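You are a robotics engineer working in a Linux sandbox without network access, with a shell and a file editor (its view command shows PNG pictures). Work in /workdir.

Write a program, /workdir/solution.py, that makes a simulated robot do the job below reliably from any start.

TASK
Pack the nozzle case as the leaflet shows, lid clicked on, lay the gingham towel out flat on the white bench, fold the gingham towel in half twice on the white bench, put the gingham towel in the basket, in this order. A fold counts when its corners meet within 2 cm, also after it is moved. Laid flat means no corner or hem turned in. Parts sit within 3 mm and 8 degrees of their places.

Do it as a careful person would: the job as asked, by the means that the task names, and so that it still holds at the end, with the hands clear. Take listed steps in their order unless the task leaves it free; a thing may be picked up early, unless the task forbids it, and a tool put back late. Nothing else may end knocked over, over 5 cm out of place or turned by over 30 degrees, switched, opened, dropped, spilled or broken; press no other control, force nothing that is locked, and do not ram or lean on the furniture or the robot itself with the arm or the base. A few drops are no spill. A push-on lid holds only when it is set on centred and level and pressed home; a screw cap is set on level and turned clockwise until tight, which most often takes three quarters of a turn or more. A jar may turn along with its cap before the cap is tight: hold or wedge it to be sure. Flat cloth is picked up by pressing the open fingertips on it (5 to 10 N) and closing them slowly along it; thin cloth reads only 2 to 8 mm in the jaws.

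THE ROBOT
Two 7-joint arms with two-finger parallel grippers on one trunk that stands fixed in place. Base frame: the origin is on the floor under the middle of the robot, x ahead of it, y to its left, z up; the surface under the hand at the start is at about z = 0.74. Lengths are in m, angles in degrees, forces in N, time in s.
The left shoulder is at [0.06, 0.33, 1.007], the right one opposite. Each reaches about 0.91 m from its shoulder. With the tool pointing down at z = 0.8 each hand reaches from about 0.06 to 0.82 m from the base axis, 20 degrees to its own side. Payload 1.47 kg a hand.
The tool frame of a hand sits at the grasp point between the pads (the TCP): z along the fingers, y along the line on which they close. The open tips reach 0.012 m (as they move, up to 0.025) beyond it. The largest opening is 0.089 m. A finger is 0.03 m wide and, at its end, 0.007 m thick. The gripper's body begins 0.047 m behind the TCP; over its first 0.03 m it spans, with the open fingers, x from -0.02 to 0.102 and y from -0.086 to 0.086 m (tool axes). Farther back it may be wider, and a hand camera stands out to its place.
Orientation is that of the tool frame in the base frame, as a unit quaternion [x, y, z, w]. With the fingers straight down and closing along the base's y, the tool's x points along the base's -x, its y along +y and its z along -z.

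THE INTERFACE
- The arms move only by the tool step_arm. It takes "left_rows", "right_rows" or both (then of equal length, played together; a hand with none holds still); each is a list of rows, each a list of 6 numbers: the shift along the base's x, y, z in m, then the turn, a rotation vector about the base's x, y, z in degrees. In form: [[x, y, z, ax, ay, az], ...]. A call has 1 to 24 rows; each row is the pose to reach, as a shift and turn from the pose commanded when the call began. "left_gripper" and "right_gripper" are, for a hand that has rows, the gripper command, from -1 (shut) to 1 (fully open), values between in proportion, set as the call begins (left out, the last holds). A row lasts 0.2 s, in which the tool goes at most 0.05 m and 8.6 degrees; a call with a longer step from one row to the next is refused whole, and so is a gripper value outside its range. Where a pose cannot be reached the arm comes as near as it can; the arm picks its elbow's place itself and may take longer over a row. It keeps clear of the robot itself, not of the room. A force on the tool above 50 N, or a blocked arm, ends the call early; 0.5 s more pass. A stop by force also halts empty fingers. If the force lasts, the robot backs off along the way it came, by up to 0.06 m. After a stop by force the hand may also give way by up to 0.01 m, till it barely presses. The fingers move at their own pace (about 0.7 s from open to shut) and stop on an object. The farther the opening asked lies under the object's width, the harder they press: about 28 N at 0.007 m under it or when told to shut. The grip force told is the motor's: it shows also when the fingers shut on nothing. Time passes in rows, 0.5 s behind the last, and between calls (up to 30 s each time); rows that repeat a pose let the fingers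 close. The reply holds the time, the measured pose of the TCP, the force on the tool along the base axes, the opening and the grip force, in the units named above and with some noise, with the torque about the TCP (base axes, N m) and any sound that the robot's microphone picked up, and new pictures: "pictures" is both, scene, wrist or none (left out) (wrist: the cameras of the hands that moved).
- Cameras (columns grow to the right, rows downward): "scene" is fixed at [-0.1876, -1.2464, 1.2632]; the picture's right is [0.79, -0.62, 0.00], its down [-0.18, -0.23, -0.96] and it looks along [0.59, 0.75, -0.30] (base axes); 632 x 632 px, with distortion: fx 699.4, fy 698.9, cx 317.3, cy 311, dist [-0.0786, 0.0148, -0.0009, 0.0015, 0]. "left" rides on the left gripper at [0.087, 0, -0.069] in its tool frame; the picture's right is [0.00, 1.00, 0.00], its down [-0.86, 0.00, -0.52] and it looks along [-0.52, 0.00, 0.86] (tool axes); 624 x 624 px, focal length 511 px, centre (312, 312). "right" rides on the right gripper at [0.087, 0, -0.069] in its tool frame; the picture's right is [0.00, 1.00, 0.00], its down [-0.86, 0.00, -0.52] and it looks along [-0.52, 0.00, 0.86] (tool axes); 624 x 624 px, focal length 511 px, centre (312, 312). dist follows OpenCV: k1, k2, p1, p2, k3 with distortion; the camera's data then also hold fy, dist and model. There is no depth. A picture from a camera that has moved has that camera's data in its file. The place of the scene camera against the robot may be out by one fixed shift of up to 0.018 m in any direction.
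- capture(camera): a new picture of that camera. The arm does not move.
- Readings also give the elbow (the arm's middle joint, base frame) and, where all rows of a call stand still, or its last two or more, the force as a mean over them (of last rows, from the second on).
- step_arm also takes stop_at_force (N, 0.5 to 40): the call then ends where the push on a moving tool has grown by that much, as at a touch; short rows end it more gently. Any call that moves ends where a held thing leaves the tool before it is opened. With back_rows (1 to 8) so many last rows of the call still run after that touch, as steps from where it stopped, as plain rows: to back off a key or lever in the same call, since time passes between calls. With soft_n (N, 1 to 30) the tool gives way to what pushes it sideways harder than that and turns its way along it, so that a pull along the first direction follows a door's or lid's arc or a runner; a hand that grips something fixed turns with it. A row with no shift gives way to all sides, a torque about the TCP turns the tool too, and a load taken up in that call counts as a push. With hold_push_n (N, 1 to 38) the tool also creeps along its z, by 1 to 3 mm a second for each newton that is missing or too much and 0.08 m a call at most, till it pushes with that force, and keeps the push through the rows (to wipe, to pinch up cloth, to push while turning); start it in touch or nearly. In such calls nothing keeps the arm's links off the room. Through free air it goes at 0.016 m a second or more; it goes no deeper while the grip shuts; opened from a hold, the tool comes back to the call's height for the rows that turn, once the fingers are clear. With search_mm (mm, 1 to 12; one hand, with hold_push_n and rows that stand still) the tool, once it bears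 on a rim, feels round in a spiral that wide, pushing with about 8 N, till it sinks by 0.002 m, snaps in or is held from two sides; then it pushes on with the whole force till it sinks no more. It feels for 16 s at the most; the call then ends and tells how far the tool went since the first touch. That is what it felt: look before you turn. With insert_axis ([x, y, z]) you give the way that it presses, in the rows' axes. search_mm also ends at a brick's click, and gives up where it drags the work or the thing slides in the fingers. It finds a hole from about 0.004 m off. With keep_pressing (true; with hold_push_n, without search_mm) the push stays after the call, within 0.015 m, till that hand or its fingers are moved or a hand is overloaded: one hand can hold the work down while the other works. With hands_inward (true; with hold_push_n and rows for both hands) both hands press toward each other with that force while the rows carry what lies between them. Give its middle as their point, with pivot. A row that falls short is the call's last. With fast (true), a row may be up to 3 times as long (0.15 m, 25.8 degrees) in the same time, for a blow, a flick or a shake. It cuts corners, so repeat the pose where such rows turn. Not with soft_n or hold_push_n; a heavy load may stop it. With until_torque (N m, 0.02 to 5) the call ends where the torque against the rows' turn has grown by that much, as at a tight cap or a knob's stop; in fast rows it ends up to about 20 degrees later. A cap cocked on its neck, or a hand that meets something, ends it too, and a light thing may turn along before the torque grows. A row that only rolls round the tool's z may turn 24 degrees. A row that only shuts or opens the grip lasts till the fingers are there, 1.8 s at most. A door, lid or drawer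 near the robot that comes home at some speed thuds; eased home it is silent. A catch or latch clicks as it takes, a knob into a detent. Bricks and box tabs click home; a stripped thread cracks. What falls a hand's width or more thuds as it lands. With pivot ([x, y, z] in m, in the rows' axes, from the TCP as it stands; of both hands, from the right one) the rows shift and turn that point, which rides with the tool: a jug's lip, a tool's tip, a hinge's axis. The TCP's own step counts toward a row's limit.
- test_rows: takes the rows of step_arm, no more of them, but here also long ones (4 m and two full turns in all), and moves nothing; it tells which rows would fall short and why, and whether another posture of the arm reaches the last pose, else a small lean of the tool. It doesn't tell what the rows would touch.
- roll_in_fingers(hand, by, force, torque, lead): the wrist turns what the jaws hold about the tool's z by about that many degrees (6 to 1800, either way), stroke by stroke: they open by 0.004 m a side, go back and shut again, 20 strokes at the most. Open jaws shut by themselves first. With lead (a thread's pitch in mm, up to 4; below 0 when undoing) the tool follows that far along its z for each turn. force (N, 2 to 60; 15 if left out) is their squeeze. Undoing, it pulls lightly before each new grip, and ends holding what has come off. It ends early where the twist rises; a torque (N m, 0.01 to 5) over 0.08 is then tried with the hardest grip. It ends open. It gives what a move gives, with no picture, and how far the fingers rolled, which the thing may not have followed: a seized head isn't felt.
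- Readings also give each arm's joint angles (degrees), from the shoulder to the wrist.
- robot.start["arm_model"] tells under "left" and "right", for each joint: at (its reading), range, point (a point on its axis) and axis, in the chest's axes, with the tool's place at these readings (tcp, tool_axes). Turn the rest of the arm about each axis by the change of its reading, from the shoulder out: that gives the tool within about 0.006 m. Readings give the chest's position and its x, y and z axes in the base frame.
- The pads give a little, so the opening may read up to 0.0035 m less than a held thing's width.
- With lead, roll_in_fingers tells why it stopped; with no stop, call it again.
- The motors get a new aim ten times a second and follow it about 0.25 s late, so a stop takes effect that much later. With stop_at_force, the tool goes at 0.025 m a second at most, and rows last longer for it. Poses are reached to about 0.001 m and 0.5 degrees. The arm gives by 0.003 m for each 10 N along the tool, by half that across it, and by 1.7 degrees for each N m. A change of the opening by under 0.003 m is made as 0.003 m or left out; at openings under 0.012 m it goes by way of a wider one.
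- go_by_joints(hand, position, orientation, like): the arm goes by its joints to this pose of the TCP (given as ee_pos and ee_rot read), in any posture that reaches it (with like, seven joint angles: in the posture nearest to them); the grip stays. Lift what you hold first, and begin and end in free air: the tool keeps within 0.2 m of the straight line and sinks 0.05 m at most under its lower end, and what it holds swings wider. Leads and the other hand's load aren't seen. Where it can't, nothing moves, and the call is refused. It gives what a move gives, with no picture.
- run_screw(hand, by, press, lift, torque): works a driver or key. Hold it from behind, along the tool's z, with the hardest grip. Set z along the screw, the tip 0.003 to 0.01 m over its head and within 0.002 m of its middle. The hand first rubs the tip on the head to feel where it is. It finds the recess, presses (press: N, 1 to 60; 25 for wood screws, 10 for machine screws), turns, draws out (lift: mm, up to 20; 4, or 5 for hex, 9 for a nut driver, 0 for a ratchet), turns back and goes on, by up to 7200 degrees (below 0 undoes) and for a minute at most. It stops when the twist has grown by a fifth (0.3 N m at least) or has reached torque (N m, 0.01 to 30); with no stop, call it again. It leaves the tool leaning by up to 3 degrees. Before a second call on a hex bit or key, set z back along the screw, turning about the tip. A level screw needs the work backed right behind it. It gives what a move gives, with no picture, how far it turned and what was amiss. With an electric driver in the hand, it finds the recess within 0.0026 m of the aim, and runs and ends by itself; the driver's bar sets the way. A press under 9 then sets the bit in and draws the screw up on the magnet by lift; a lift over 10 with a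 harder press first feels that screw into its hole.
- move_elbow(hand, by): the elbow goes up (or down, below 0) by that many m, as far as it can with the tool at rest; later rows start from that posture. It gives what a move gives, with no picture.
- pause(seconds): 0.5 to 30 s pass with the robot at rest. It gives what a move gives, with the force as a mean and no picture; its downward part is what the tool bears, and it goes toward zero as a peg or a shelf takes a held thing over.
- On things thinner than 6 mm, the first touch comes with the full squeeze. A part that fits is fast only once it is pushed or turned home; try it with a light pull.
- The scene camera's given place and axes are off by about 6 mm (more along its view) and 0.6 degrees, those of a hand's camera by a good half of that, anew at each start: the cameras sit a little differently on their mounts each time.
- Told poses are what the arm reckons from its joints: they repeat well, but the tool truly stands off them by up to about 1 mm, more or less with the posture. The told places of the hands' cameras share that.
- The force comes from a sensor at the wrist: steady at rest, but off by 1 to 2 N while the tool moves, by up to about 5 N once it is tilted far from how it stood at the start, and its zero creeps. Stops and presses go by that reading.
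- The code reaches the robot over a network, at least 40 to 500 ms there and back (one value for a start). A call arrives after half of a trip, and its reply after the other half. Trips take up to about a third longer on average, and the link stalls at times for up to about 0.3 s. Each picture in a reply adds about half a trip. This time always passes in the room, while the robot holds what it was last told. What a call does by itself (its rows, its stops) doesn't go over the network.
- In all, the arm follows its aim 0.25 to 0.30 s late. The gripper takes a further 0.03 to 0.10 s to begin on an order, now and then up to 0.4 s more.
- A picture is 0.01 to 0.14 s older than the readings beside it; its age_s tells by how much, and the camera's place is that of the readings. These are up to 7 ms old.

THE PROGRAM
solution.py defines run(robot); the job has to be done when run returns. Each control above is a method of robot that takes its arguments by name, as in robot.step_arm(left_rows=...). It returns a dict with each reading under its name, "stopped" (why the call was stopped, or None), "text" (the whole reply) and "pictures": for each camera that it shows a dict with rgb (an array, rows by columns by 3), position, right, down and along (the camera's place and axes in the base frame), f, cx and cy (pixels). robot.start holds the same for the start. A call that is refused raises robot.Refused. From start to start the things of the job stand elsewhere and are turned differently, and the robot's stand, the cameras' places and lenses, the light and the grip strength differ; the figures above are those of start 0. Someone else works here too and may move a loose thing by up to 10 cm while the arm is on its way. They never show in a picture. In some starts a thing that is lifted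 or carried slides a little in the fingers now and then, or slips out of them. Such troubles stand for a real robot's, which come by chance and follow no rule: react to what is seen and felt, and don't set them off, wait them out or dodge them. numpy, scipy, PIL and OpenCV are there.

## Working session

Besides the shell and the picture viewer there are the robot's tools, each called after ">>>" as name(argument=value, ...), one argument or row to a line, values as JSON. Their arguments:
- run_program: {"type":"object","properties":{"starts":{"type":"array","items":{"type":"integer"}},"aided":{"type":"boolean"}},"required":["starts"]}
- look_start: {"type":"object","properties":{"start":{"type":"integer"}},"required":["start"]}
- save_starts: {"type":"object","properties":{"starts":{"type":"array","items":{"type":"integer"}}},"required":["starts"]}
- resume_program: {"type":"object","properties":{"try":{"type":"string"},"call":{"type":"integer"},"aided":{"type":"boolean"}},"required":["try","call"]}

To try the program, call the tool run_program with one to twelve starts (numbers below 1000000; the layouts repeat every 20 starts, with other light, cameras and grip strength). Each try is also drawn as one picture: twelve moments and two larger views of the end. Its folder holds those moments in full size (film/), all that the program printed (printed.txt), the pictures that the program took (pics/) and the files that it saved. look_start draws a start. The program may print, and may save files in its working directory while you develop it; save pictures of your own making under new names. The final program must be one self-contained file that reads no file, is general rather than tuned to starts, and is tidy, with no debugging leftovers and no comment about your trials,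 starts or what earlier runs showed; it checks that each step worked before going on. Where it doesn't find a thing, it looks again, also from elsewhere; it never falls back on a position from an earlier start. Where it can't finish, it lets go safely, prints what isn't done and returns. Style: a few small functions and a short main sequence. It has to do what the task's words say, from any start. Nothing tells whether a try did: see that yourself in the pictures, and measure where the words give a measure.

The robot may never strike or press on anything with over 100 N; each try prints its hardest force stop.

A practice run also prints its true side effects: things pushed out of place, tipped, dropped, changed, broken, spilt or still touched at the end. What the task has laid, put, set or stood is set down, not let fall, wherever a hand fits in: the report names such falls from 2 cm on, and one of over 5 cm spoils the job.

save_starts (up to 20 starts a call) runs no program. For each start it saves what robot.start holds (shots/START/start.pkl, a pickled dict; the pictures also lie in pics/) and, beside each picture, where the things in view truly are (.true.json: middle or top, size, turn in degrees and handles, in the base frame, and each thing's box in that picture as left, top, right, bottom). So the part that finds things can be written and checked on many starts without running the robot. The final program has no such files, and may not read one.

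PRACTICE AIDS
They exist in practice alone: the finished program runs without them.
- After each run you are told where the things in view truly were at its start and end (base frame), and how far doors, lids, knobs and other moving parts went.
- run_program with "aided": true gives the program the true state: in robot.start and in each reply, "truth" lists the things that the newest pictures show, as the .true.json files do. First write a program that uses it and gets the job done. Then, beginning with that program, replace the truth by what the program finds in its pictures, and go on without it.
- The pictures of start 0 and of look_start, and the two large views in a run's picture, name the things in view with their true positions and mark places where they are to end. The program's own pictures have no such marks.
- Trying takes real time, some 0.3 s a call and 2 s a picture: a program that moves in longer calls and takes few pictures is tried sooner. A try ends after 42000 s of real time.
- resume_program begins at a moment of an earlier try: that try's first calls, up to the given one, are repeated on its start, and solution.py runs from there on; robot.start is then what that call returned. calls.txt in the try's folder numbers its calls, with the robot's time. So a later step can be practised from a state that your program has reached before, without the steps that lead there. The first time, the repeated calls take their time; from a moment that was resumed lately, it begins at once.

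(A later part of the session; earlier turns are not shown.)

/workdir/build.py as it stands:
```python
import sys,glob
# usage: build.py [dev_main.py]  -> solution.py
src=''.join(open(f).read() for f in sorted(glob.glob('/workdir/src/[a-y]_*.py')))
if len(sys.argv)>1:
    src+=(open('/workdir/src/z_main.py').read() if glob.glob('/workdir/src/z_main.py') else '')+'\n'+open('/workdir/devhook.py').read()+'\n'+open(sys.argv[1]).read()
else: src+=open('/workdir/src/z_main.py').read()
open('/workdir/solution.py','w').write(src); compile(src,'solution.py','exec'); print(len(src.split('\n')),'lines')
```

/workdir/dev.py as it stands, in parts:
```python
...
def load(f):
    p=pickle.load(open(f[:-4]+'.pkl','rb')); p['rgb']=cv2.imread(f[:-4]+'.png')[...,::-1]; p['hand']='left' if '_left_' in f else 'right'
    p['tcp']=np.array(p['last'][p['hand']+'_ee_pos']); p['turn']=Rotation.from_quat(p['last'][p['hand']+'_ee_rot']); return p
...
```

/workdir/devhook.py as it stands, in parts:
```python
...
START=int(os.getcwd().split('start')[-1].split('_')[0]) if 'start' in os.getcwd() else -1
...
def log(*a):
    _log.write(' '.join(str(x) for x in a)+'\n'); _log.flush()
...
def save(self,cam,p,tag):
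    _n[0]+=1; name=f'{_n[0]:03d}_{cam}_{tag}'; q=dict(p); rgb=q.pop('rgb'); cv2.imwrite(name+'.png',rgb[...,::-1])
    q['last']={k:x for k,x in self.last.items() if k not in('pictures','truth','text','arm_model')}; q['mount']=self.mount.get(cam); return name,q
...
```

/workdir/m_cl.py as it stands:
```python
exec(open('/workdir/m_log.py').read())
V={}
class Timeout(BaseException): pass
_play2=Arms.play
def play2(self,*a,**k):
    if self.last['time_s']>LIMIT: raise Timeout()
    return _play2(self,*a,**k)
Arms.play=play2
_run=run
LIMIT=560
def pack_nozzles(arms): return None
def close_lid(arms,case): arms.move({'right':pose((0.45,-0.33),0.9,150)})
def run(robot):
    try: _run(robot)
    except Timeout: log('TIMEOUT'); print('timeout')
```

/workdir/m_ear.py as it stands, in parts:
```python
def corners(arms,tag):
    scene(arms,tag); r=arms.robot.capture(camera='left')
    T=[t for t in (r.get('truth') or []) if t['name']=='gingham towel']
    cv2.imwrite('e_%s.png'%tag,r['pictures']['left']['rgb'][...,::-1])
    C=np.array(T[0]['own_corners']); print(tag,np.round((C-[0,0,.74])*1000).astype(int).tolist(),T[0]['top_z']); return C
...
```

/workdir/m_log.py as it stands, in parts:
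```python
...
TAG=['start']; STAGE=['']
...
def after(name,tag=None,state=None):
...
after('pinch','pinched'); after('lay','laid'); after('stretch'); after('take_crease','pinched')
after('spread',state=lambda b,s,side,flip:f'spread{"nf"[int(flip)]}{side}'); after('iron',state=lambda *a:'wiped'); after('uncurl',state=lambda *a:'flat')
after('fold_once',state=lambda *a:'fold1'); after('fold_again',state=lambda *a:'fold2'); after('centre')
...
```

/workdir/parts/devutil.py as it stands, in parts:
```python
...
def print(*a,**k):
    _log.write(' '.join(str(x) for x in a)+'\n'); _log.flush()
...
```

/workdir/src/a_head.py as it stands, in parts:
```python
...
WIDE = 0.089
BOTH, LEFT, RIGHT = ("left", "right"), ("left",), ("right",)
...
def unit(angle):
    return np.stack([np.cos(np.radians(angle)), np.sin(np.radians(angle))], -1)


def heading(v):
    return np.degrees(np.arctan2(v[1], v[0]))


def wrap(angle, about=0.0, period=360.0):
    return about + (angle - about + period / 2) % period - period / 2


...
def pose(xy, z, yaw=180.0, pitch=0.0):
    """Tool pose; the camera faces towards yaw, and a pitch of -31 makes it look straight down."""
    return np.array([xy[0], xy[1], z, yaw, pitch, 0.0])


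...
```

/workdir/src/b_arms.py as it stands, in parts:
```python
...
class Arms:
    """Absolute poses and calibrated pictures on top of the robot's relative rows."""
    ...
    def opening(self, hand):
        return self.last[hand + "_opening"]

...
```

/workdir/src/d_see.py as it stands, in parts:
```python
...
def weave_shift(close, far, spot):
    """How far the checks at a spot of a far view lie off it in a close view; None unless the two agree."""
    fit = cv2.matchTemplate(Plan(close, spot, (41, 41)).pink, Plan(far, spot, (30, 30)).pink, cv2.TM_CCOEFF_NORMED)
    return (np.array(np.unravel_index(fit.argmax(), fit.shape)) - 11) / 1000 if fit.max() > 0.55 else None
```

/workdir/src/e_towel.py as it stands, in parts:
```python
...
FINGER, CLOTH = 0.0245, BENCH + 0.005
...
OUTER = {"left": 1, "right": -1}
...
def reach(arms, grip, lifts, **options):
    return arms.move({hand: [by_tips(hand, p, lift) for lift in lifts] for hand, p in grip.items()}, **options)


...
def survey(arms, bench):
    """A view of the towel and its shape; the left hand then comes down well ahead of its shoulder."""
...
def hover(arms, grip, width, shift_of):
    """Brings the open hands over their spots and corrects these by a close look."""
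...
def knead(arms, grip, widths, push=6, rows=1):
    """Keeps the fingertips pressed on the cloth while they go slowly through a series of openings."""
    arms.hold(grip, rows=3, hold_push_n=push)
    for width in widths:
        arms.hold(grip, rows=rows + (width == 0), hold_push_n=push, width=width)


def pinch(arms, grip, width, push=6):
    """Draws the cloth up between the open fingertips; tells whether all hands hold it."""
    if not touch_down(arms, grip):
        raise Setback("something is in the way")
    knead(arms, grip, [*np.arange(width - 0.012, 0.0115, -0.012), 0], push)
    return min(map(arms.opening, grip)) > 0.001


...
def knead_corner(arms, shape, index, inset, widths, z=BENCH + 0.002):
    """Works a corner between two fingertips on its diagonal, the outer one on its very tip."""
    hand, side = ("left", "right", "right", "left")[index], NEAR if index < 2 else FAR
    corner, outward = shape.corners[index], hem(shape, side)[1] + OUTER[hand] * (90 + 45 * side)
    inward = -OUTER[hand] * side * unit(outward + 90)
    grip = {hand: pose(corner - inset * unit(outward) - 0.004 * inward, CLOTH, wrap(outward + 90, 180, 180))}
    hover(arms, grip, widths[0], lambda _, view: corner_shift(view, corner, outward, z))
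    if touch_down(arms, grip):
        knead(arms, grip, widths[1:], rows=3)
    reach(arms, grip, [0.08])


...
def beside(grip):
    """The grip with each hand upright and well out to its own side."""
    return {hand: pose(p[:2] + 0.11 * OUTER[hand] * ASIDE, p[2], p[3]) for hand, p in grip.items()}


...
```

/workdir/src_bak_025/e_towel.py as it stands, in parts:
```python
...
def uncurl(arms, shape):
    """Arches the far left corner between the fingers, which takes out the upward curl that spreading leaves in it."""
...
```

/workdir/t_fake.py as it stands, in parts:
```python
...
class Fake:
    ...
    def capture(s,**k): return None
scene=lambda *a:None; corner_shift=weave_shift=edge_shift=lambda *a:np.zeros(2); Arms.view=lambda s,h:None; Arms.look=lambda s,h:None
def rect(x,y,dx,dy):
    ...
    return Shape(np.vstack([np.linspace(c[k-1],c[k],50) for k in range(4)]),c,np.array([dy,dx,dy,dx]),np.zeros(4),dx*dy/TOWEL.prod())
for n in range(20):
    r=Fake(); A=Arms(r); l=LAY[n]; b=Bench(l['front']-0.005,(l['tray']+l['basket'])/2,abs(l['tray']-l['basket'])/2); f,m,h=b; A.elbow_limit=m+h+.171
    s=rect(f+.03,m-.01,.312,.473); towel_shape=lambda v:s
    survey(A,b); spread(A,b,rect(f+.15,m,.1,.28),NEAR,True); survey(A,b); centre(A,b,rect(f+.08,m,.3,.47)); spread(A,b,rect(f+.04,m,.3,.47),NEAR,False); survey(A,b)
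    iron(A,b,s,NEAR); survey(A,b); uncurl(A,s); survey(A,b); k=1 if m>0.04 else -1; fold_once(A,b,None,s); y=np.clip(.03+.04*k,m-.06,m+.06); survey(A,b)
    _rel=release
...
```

```bash
cd /workdir && cat sumst.py; cat t_zoom.py; cat t_plan.py; cat mont.py; nproc; free -g | head -2
```

```text
import sys,re,glob
# compact story of each try: states, gaps, pinch openings, misses
for d in sorted(glob.glob(f'runs/{sys.argv[1]}_*')):
    if len(sys.argv)>2 and not any(d.endswith(x) for x in sys.argv[2:]): continue
    out=[]; on=False
    for l in open(d+'/log.txt'):
        l=l.strip()
        if l.startswith('STEP flatten'): on=True
        if not on: continue
        if l.startswith('STATE'): out.append(l[6:].replace(', ',',').replace('miss','!').replace('spread','s'))
        elif l.startswith('GAP'): out.append('g'+l[4:])
        elif l.startswith('MISS'): out.append('<'+l[5:60]+'>')
        elif 'w0.000' in l and 'hold_push' in l and '> ' not in l: out.append('o'+'/'.join(re.findall(r' o(\d\S+)',l)))
    s=' '.join(out); print(d.split('start')[-1],s[:int(1500 if len(sys.argv)>2 else 420)]); print()
import sys,glob,pickle,cv2,numpy as np
from mont import mont
# out cols files... : crop scene pictures around the towel
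def crop(f,size=400):
    p=pickle.load(open(f[:-4]+'.pkl','rb')); im=cv2.imread(f)
    t=[t for t in p['truth'] or [] if t['name']=='gingham towel']
    P=np.array(t[0]['own_corners']+[p['last'][h+'_ee_pos'] for h in ('left','right') if p['last'][h+'_opening']<0.02])
    q=(P-p['position'])@np.array([p['right'],p['down'],p['along']]).T; q=p['f']*q[:,:2]/q[:,2:]+[p['cx'],p['cy']]
    c=(q.max(0)+q.min(0))/2; h=(q.max(0)-q.min(0)).max()/2+22; s=size/(2*h)
    im=cv2.warpAffine(im,np.array([[s,0,size/2-s*c[0]],[0,s,size/2-s*c[1]]]),(size,size),flags=cv2.INTER_CUBIC)
    im=np.clip(im*(215/np.percentile(im,95)),0,255).astype(np.uint8)
    cv2.putText(im,f.split('/')[1][-3:]+' '+f.split('_')[-1][:-4],(4,size-8),0,0.6,(255,0,0),2); return im
if __name__=='__main__': mont([crop(f) for f in sys.argv[3:]],sys.argv[1],int(sys.argv[2]))
# out cols files... : overview pictures redrawn from above, cropped round the towel
from dev import *
def plan(f,size=420):
    p=load(f); v=View(p,p['tcp'],p['mount'][0]); t=things(p,'gingham towel'); s=towel_shape(v)
    c=(s.outline.max(0)+s.outline.min(0))/2; h=(s.outline.max(0)-s.outline.min(0)).max()/2+.025
    g=np.linspace(h,-h,size); P=at_height(c+np.stack(np.meshgrid(g,g,indexing='ij'),-1),BENCH+.003)
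    im=cv2.remap(bgr(v),np.float32(v.project(P)),None,cv2.INTER_CUBIC)
    if t:
        for k,q in enumerate(t[0]['own_corners']):
            u=((c+h-q[:2])/(2*h)*size)[::-1]; dots(im,u,(255,0,0),2); cv2.putText(im,'%d:%d'%(k,round((q[2]-.74)*1000)),(int(np.clip(u[0]-10,0,size-40)),int(np.clip(u[1]-5-12*(k%2),12,size-4))),0,.4,(160,0,0),1)
    cv2.putText(im,f.split('/')[1][-4:]+' '+f.split('/')[2][:3],(size//2-40,size-4),0,0.5,(255,0,0),2); return im
if __name__=='__main__': mont([plan(f) for f in sys.argv[3:]],sys.argv[1],int(sys.argv[2]))
import sys, cv2, numpy as np
def mont(files, out, cols=3, size=None):
    ims=[cv2.imread(f) if isinstance(f,str) else f for f in files]
    h=size or max(i.shape[0] for i in ims)
    ims=[cv2.resize(i,(int(round(i.shape[1]*h/i.shape[0])),h),interpolation=cv2.INTER_AREA) for i in ims]
    w=max(i.shape[1] for i in ims)
    ims=[np.pad(i,((0,0),(0,w-i.shape[1]),(0,0))) for i in ims]
    while len(ims)%cols: ims.append(np.zeros_like(ims[0]))
    cv2.imwrite(out,np.vstack([np.hstack(ims[i:i+cols]) for i in range(0,len(ims),cols)]))
if __name__=='__main__':
    mont(sys.argv[4:],sys.argv[1],int(sys.argv[2]),int(sys.argv[3]) or None)
2
               total        used        free      shared  buff/cache   available
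Mem:               3           0           3           0           0           3
```

```bash
cd /workdir && python3 - <<'E'
import json,glob,pickle
f=sorted(glob.glob('shots/2/pics/*scene*.true.json'))[0]
for t in json.load(open(f)) if isinstance(json.load(open(f)),list) else json.load(open(f))['things']:
    print({k:v for k,v in t.items() if k not in('box','handles')})
L=pickle.load(open('layouts.pkl','rb'))
print(L[2]); print(L[7])
E
grep -n "uncurl" -A14 src_bak_025/e_towel.py | head -60
```

```text
{'name': 'nozzle case', 'centre': [0.554, -0.355, 0.76], 'size': [0.158, 0.057, 0.033], 'yaw': -86.0, 'tilt': 0, 'foot_top_z': [0.744, 0.777]}
{'name': 'large piping nozzle', 'centre': [0.465, -0.297, 0.764], 'size': [0.025, 0.025, 0.04], 'yaw': -86.0, 'tilt': 0, 'foot_top_z': [0.744, 0.784]}
{'name': 'large piping nozzle', 'centre': [0.403, -0.344, 0.764], 'size': [0.025, 0.025, 0.04], 'yaw': -86.0, 'tilt': 0, 'foot_top_z': [0.744, 0.784]}
{'name': 'large piping nozzle', 'centre': [0.471, -0.382, 0.764], 'size': [0.025, 0.025, 0.04], 'yaw': -86.0, 'tilt': 0, 'foot_top_z': [0.744, 0.784]}
{'name': 'large piping nozzle', 'centre': [0.409, -0.43, 0.764], 'size': [0.025, 0.025, 0.04], 'yaw': -86.0, 'tilt': 0, 'foot_top_z': [0.744, 0.784]}
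{'name': 'small piping nozzle', 'centre': [0.4, -0.301, 0.759], 'size': [0.019, 0.019, 0.031], 'yaw': -86.0, 'tilt': 0, 'foot_top_z': [0.744, 0.775]}
{'name': 'small piping nozzle', 'centre': [0.468, -0.34, 0.759], 'size': [0.019, 0.019, 0.031], 'yaw': -86.0, 'tilt': 0, 'foot_top_z': [0.744, 0.775]}
{'name': 'small piping nozzle', 'centre': [0.406, -0.387, 0.759], 'size': [0.019, 0.019, 0.031], 'yaw': -86.0, 'tilt': 0, 'foot_top_z': [0.744, 0.775]}
{'name': 'small piping nozzle', 'centre': [0.474, -0.425, 0.759], 'size': [0.019, 0.019, 0.031], 'yaw': -86.0, 'tilt': 0, 'foot_top_z': [0.744, 0.775]}
{'name': 'nozzle case lid', 'centre': [0.639, -0.349, 0.769], 'size': [0.157, 0.056, 0.051], 'yaw': -86.0, 'tilt': 0, 'foot_top_z': [0.744, 0.795]}
{'name': 'gingham towel', 'centre': [0.504, 0.023, 0.762], 'corners': [[0.584, -0.091, 0.749], [0.505, 0.199, 0.76], [0.467, 0.193, 0.761], [0.424, -0.082, 0.741]], 'top_z': 0.811, 'own_corners': [[0.491, 0.047, 0.741], [0.573, -0.1, 0.745], [0.424, -0.082, 0.741], [0.467, 0.193, 0.761]], 'lies_open': 0.21}
{'name': 'white bench', 'top': [0.646, 0.045, 0.74], 'size': [1.18, 0.68], 'yaw': -90.0}
{'name': 'draining tray', 'centre': [0.515, -0.358, 0.744], 'size': [0.19, 0.33, 0.008], 'yaw': -86.0, 'tilt': 0, 'foot_top_z': [0.74, 0.748]}
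{'name': 'basket', 'centre': [0.489, 0.397, 0.762], 'size': [0.235, 0.31, 0.045], 'yaw': -79.0, 'tilt': 0, 'foot_top_z': [0.74, 0.785]}
{'name': 'nozzle leaflet', 'centre': [0.851, 0.082, 0.873], 'size': [0.42, 0.193, 0.265], 'yaw': -89.0, 'tilt': 0, 'foot_top_z': [0.74, 1.005]}
{'front': 0.306, 'tray': np.float64(-0.251721597057536), 'basket': np.float64(0.2520834116615351), 'by': 0.045, 'B': {'name': 'basket', 'centre': [0.489, 0.397, 0.762], 'size': [0.235, 0.31, 0.045], 'yaw': -79.0, 'tilt': 0, 'foot_top_z': [0.74, 0.785], 'box': [72, 264, 193, 399]}, 'all': {'nozzle case': {'name': 'nozzle case', 'centre': [0.554, -0.355, 0.76], 'size': [0.158, 0.057, 0.033], 'yaw': -86.0, 'tilt': 0, 'foot_top_z': [0.744, 0.777], 'box': [423, 286, 488, 315]}, 'large piping nozzle': {'name': 'large piping nozzle', 'centre': [0.465, -0.297, 0.764], 'size': [0.025, 0.025, 0.04], 'yaw': -86.0, 'tilt': 0, 'foot_top_z': [0.744, 0.784], 'box': [431, 332, 442, 344]}, 'small piping nozzle': {'name': 'small piping nozzle', 'centre': [0.4, -0.301, 0.759], 'size': [0.019, 0.019, 0.031], 'yaw': -86.0, 'tilt': 0, 'foot_top_z': [0.744, 0.775], 'box': [438, 362, 446, 370]}, 'nozzle case lid': {'name': 'nozzle case lid', 'centre': [0.639, -0.349, 0.769], 'size': [0.157, 0.056, 0.051], 'yaw': -86.0, 'tilt': 0, 'foot_top_z': [0.744, 0.795], 'box': [417, 245, 491, 281]}, 'gingham towel': {'name': 'gingham towel', 'centre': [0.504, 0.023, 0.762], 'corners': [[0.584, -0.091, 0.749], [0.505, 0.199, 0.76], [0.467, 0.193, 0.761], [0.424, -0.082, 0.741]], 'top_z': 0.811, 'own_corners': [[0.491, 0.047, 0.741], [0.573, -0.1, 0.745], [0.424, -0.082, 0.741], [0.467, 0.193, 0.761]], 'lies_open': 0.21, 'box': [216, 290, 348, 361]}, 'white bench': {'name': 'white bench', 'top': [0.646, 0.045, 0.74], 'size': [1.18,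 0.68], 'yaw': -90.0}, 'draining tray': {'name': 'draining tray', 'centre': [0.515, -0.358, 0.744], 'size': [0.19, 0.33, 0.008], 'yaw': -86.0, 'tilt': 0, 'foot_top_z': [0.74, 0.748], 'box': [410, 248, 515, 391]}, 'basket': {'name': 'basket', 'centre': [0.489, 0.397, 0.762], 'size': [0.235, 0.31, 0.045], 'yaw': -79.0, 'tilt': 0, 'foot_top_z': [0.74, 0.785], 'box': [72, 264, 193, 399]}, 'nozzle leaflet': {'name': 'nozzle leaflet', 'centre': [0.851, 0.082, 0.873], 'size': [0.42, 0.193, 0.265], 'yaw': -89.0, 'tilt': 0, 'foot_top_z': [0.74, 1.005], 'box': [158, 105, 359, 234]}, 'purple t-shirt': {'name': 'purple t-shirt', 'centre': [0.816, 0.462, 0.776], 'corners': [[0.937, 0.503, 0.752], [0.858, 0.559, 0.746], [0.715, 0.396, 0.748], [0.763, 0.363, 0.748]], 'top_z': 0.855, 'own_corners': [[0.819, 0.382, 0.745], [0.813, 0.455, 0.745], [0.918, 0.505, 0.745], [0.738, 0.41, 0.745]], 'lies_open': 0.2, 'neck': [0.845, 0.544, 0.749]}, 'washing tub': {'name': 'washing tub', 'centre': [0.827, 0.458, 0.782], 'size': [0.27, 0.26, 0.085], 'yaw': -3.0, 'tilt': 0, 'foot_top_z': [0.74, 0.825]}}}
{'front': 0.25599999999999995, 'tray': np.float64(-0.13229945447727326), 'basket': np.float64(0.3680716712740554), 'by': 0.145, 'B': {'name': 'basket', 'centre': [0.471, 0.506, 0.762], 'size': [0.235, 0.31, 0.045], 'yaw': -98.0, 'tilt': 0, 'foot_top_z': [0.74, 0.785], 'box': [51, 251, 189, 309]}, 'all': {'nozzle case': {'name': 'nozzle case', 'centre': [0.501, -0.234, 0.76], 'size': [0.158, 0.057, 0.033], 'yaw': -92.0, 'tilt': 0, 'foot_top_z': [0.744, 0.777], 'box': [266, 365, 351, 423]}, 'large piping nozzle': {'name': 'large piping nozzle', 'centre': [0.418, -0.167, 0.764], 'size': [0.025, 0.025, 0.04], 'yaw': -92.0, 'tilt': 0, 'foot_top_z': [0.744, 0.784], 'box': [235, 375, 250, 401]}, 'small piping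 nozzle': {'name': 'small piping nozzle', 'centre': [0.353, -0.165, 0.759], 'size': [0.019, 0.019, 0.031], 'yaw': -92.0, 'tilt': 0, 'foot_top_z': [0.744, 0.775], 'box': [202, 392, 213, 412]}, 'nozzle case lid': {'name': 'nozzle case lid', 'centre': [0.586, -0.237, 0.769], 'size': [0.157, 0.056, 0.051], 'yaw': -92.0, 'tilt': 0, 'foot_top_z': [0.744, 0.795], 'box': [306, 336, 389, 405]}, 'gingham towel': {'name': 'gingham towel', 'centre': [0.454, 0.123, 0.762], 'corners': [[0.534, 0.009, 0.749], [0.455, 0.299, 0.76], [0.417, 0.293, 0.761], [0.374, 0.018, 0.741]], 'top_z': 0.811, 'own_corners': [[0.441, 0.147, 0.741], [0.523, 0.0, 0.745], [0.374, 0.018, 0.741], [0.417, 0.293, 0.761]], 'lies_open': 0.21, 'box': [132, 299, 244, 365]}, 'white bench': {'name': 'white bench', 'top': [0.596, 0.145, 0.74], 'size': [1.18, 0.68], 'yaw': -90.0}, 'draining tray': {'name': 'draining tray', 'centre': [0.461, -0.233, 0.744], 'size': [0.19, 0.33, 0.008], 'yaw': -92.0, 'tilt': 0, 'foot_top_z': [0.74, 0.748], 'box': [170, 355, 397, 473]}, 'nozzle leaflet': {'name': 'nozzle leaflet', 'centre': [0.778, 0.161, 0.873], 'size': [0.42, 0.193, 0.265], 'yaw': -90.0, 'tilt': 0, 'foot_top_z': [0.74, 1.005], 'box': [217, 180, 383, 333]}, 'basket': {'name': 'basket', 'centre': [0.471, 0.506, 0.762], 'size': [0.235, 0.31, 0.045], 'yaw': -98.0, 'tilt': 0, 'foot_top_z': [0.74, 0.785], 'box': [51, 251, 189, 309]}}}
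229:def uncurl(arms, shape):
230-    """Arches the far left corner between the fingers, which takes out the upward curl that spreading leaves in it."""
231-    corner, outward = shape.corners[3], hem(shape, FAR)[1] + 45
232-    grip = {"left": pose(corner - 0.024 * unit(outward) - 0.004 * unit(outward + 90), CLOTH, outward + 90)}
233-    hover(arms, grip, 0.044, lambda hand, view: corner_shift(view, corner, outward, BENCH + 0.012))
234-    if touch_down(arms, grip):
235-        for width in (0.044, 0.034, 0.024, 0.044):
236-            arms.hold(grip, rows=3, hold_push_n=6, width=width)
237-    reach(arms, grip, [0.08])
238-
239-
240-def flatten(arms, bench):
241-    """Spreads the towel till it lies flat; a hem that comes out tucked under is brought on top by turning it over."""
242-    held, next_step = FAR, "check"
243-    for tolerance in np.linspace(0.012, 0.022, 10):
--
246:            return uncurl(arms, centre(arms, bench, shape))
247-        try:
248-            if next_step == "iron" and shape.area > 0.95:
249-                for side in (held, -held)[:1 + (flaw(shape, -held) > 0.012)]:
250-                    iron(arms, bench, shape, side)
251-                next_step = "check"
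252-            else:
253-                flip = shape.area < 0.6 or flaw(shape, -held) > max(0.02, flaw(shape, held))
254-                side = NEAR if shape.area < 0.6 else held if flip else -held
255-                held = spread(arms, bench, centre(arms, bench, shape) if side == FAR else shape, side, flip)
256-                next_step = "spread" if flip else "iron"
257-        except Setback:
258-            put_down(arms, bench)
259-    raise Setback("the towel does not lie flat")
260-
```

```bash
cd /workdir && python3 - <<'E'
s=open('src/e_towel.py').read()
s=s.replace('''    inward = -OUTER[hand] * side * unit(outward + 90)
    grip = {hand: pose(corner - inset * unit(outward) - 0.004 * inward, CLOTH, wrap(outward + 90, 180, 180))}
''','''    spot = corner - inset * unit(outward) + 0.004 * OUTER[hand] * side * unit(outward + 90)
    grip = {hand: pose(spot, CLOTH, wrap(outward + 90, 180, 180))}
''')
open('src/e_towel.py','w').write(s)
s=open('m_log.py').read()
s=s.replace("after('uncurl',state=lambda *a:'flat')","after('knead_corner',state=lambda s,i,inset,*a:'flat' if inset<.03 else 'tease%d'%i)")
open('m_log.py','w').write(s)
s=open('t_fake.py').read()
s=s.replace("uncurl(A,s);","[knead_corner(A,s,i,.034,(.044,.059,WIDE)) for i in range(4)];")
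open('t_fake.py','w').write(s)
E
cat > m_p2.py <<'E'
exec(open('/workdir/m_cl.py').read())
LIMIT=620
SHOT=[None]
def wrist(arms,tag):
    r=arms.robot.capture(camera='left'); name,q=save(arms,'left',r['pictures']['left'],tag); pickle.dump(q,open(name+'.pkl','wb'))
_hold=Arms.hold
def hold(self,hands,rows=1,**o):
    r=_hold(self,hands,rows,**o)
    if SHOT[0] and 'hold_push_n' in o and o.get('width') is not None and o['width']<0.02: wrist(self,'x%s_w%02d'%(SHOT[0],o['width']*1000))
    return r
Arms.hold=hold
def row_line(shape,row):
    near, far = shape.corners[:2].mean(0), shape.corners[2:].mean(0)
    axes, length = unit(heading(far - near) + np.array([0, 90])), np.linalg.norm(far - near)
    local = (shape.outline - near) @ axes.T
    local = local[np.abs(local[:, 0] / length - 0.5) < 0.4]
    s=np.sign(row); line=np.polyfit(*local[local[:,1]*s>0].T,1)-[0,s*(10-abs(row))*.0156]
    return [near + np.array([along, np.polyval(line, along)]) @ axes for along in (0, length)]
def test_pinch(arms,bench,view,shape,row,width,push,tag):
    near,far=row_line(shape,row); turn=heading(far-near); STAGE[0]=tag
    grip={'left':pose(far-.03*unit(turn),CLOTH,180+turn),'right':pose(near+.018*unit(turn),CLOTH,180+turn)}
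    log('TEST',tag,row,width,push)
    reach(arms, beside(grip), [0.13], width=width)
    try:
        hover(arms, grip, width, lambda hand, close: weave_shift(close, view, grip[hand][:2]))
        SHOT[0]=tag; pinch(arms,grip,width,push); SHOT[0]=None
        reach(arms, grip, [0.02], step=0.02); wrist(arms,'x%s_up'%tag)
        log('LIFTED',tag,'%.1f %.1f'%(arms.opening('left')*1000,arms.opening('right')*1000))
        reach(arms, grip, [0], step=0.01)
        knead(arms, grip, np.arange(0.014, 0.07, 0.012), 8)
    except Setback as e: log('TESTFAIL',e); SHOT[0]=None; arms.hold(BOTH,width=.04)
    reach(arms, grip, [0.07]); reach(arms, beside(grip), [0.12]); TAG[0]='test'+tag
DONE=[0]
_fold_again=fold_again
def fold_again(arms,bench,view,shape):
    if not DONE[0]:
        DONE[0]=1; conds=[(.037,8),(.042,15)][::1 if START%2 else -1]
        for row,(w,push),tag in zip((5,-5),conds,'AB'):
            test_pinch(arms,bench,view,shape,row,w,push,tag); view,shape=survey(arms,bench)
    SHOT[0]='R'
    try: _fold_again(arms,bench,view,shape)
    finally: SHOT[0]=None
NFLAT=[0]
_flatten=flatten
def flatten(arms,bench):
    NFLAT[0]+=1
    if DONE[0]: raise Timeout()
    return _flatten(arms,bench)
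_spread=spread
def spread(arms,*a):
    if arms.last['time_s']>400: raise Timeout()
    return _spread(arms,*a)
E
python3 build.py m_p2.py && python3 t_fake.py 2>&1 | tail -22
```

```text
1148 lines
Traceback (most recent call last):
  File "/workdir/t_fake.py", line 32, in <module>
    fold_again(A,b,None,rect(np.clip(.36,f+.06,f+.075)-.025,y,.237,.312)); survey(A,b)
    ~~~~~~~~~~^^^^^^^^^^^^^^^^^^^^^^^^^^^^^^^^^^^^^^^^^^^^^^^^^^^^^^^^^^^
  File "<string>", line 1134, in fold_again
  File "<string>", line 1121, in test_pinch
  File "<string>", line 11, in g
  File "<string>", line 719, in pinch
  File "<string>", line 712, in knead
  File "<string>", line 1104, in hold
  File "<string>", line 1100, in wrist
TypeError: 'NoneType' object is not subscriptable
```

```bash
cd /workdir && sed -i 's/^scene=lambda \*a:None;/wrist=scene=lambda *a:None;/' t_fake.py && sed -i 's/^    r=Fake(); A=Arms(r);/    DONE=[0]; r=Fake(); A=Arms(r);/' t_fake.py && sed -i 's/^for n in range(20):/for n in (0,2,6,13,14):/' t_fake.py && sed -i 's/^exec(open(.\/workdir\/solution.py.).read())/exec(open("\/workdir\/solution.py").read().replace(">400: raise",">4000: raise")); LIMIT=9999/' t_fake.py && python3 t_fake.py 2>&1 | tail -22
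```

```text
0 0.25 0.07 0.278 1 l180/-0/-0 r360/-0/0 l180/-0/0 r180/-0/0 l180/-0/0 r180/-0/0 |-0/60 -0/15 |-0/0 302
2 0.30 0.00 0.252 -1 l180/-0/0 r360/-0/0 l180/-7/7 r180/-0/0 l180/-0/-0 r180/-0/0 |-0/60 -0/15 |0/-0 301
6 0.25 0.17 0.273 1 l180/-0/0 r360/1/1 l180/-0/0 r180/-0/0 l180/-0/-0 r180/-0/0 |-0/60 -0/15 |-0/0 300
13 0.20 -0.01 0.265 -1 l180/-0/0 r360/-0/0 l180/-0/0 r180/-0/0 l180/-0/0 r180/-0/0 |-0/60 -0/15 |-0/0 302
14 0.40 0.09 0.280 1 l-0/-0/0 r180/-0/0 l180/-14/8 r180/-0/0 l180/-0/-0 r180/-0/0 |-0/60 -0/15 |-0/0 301
```

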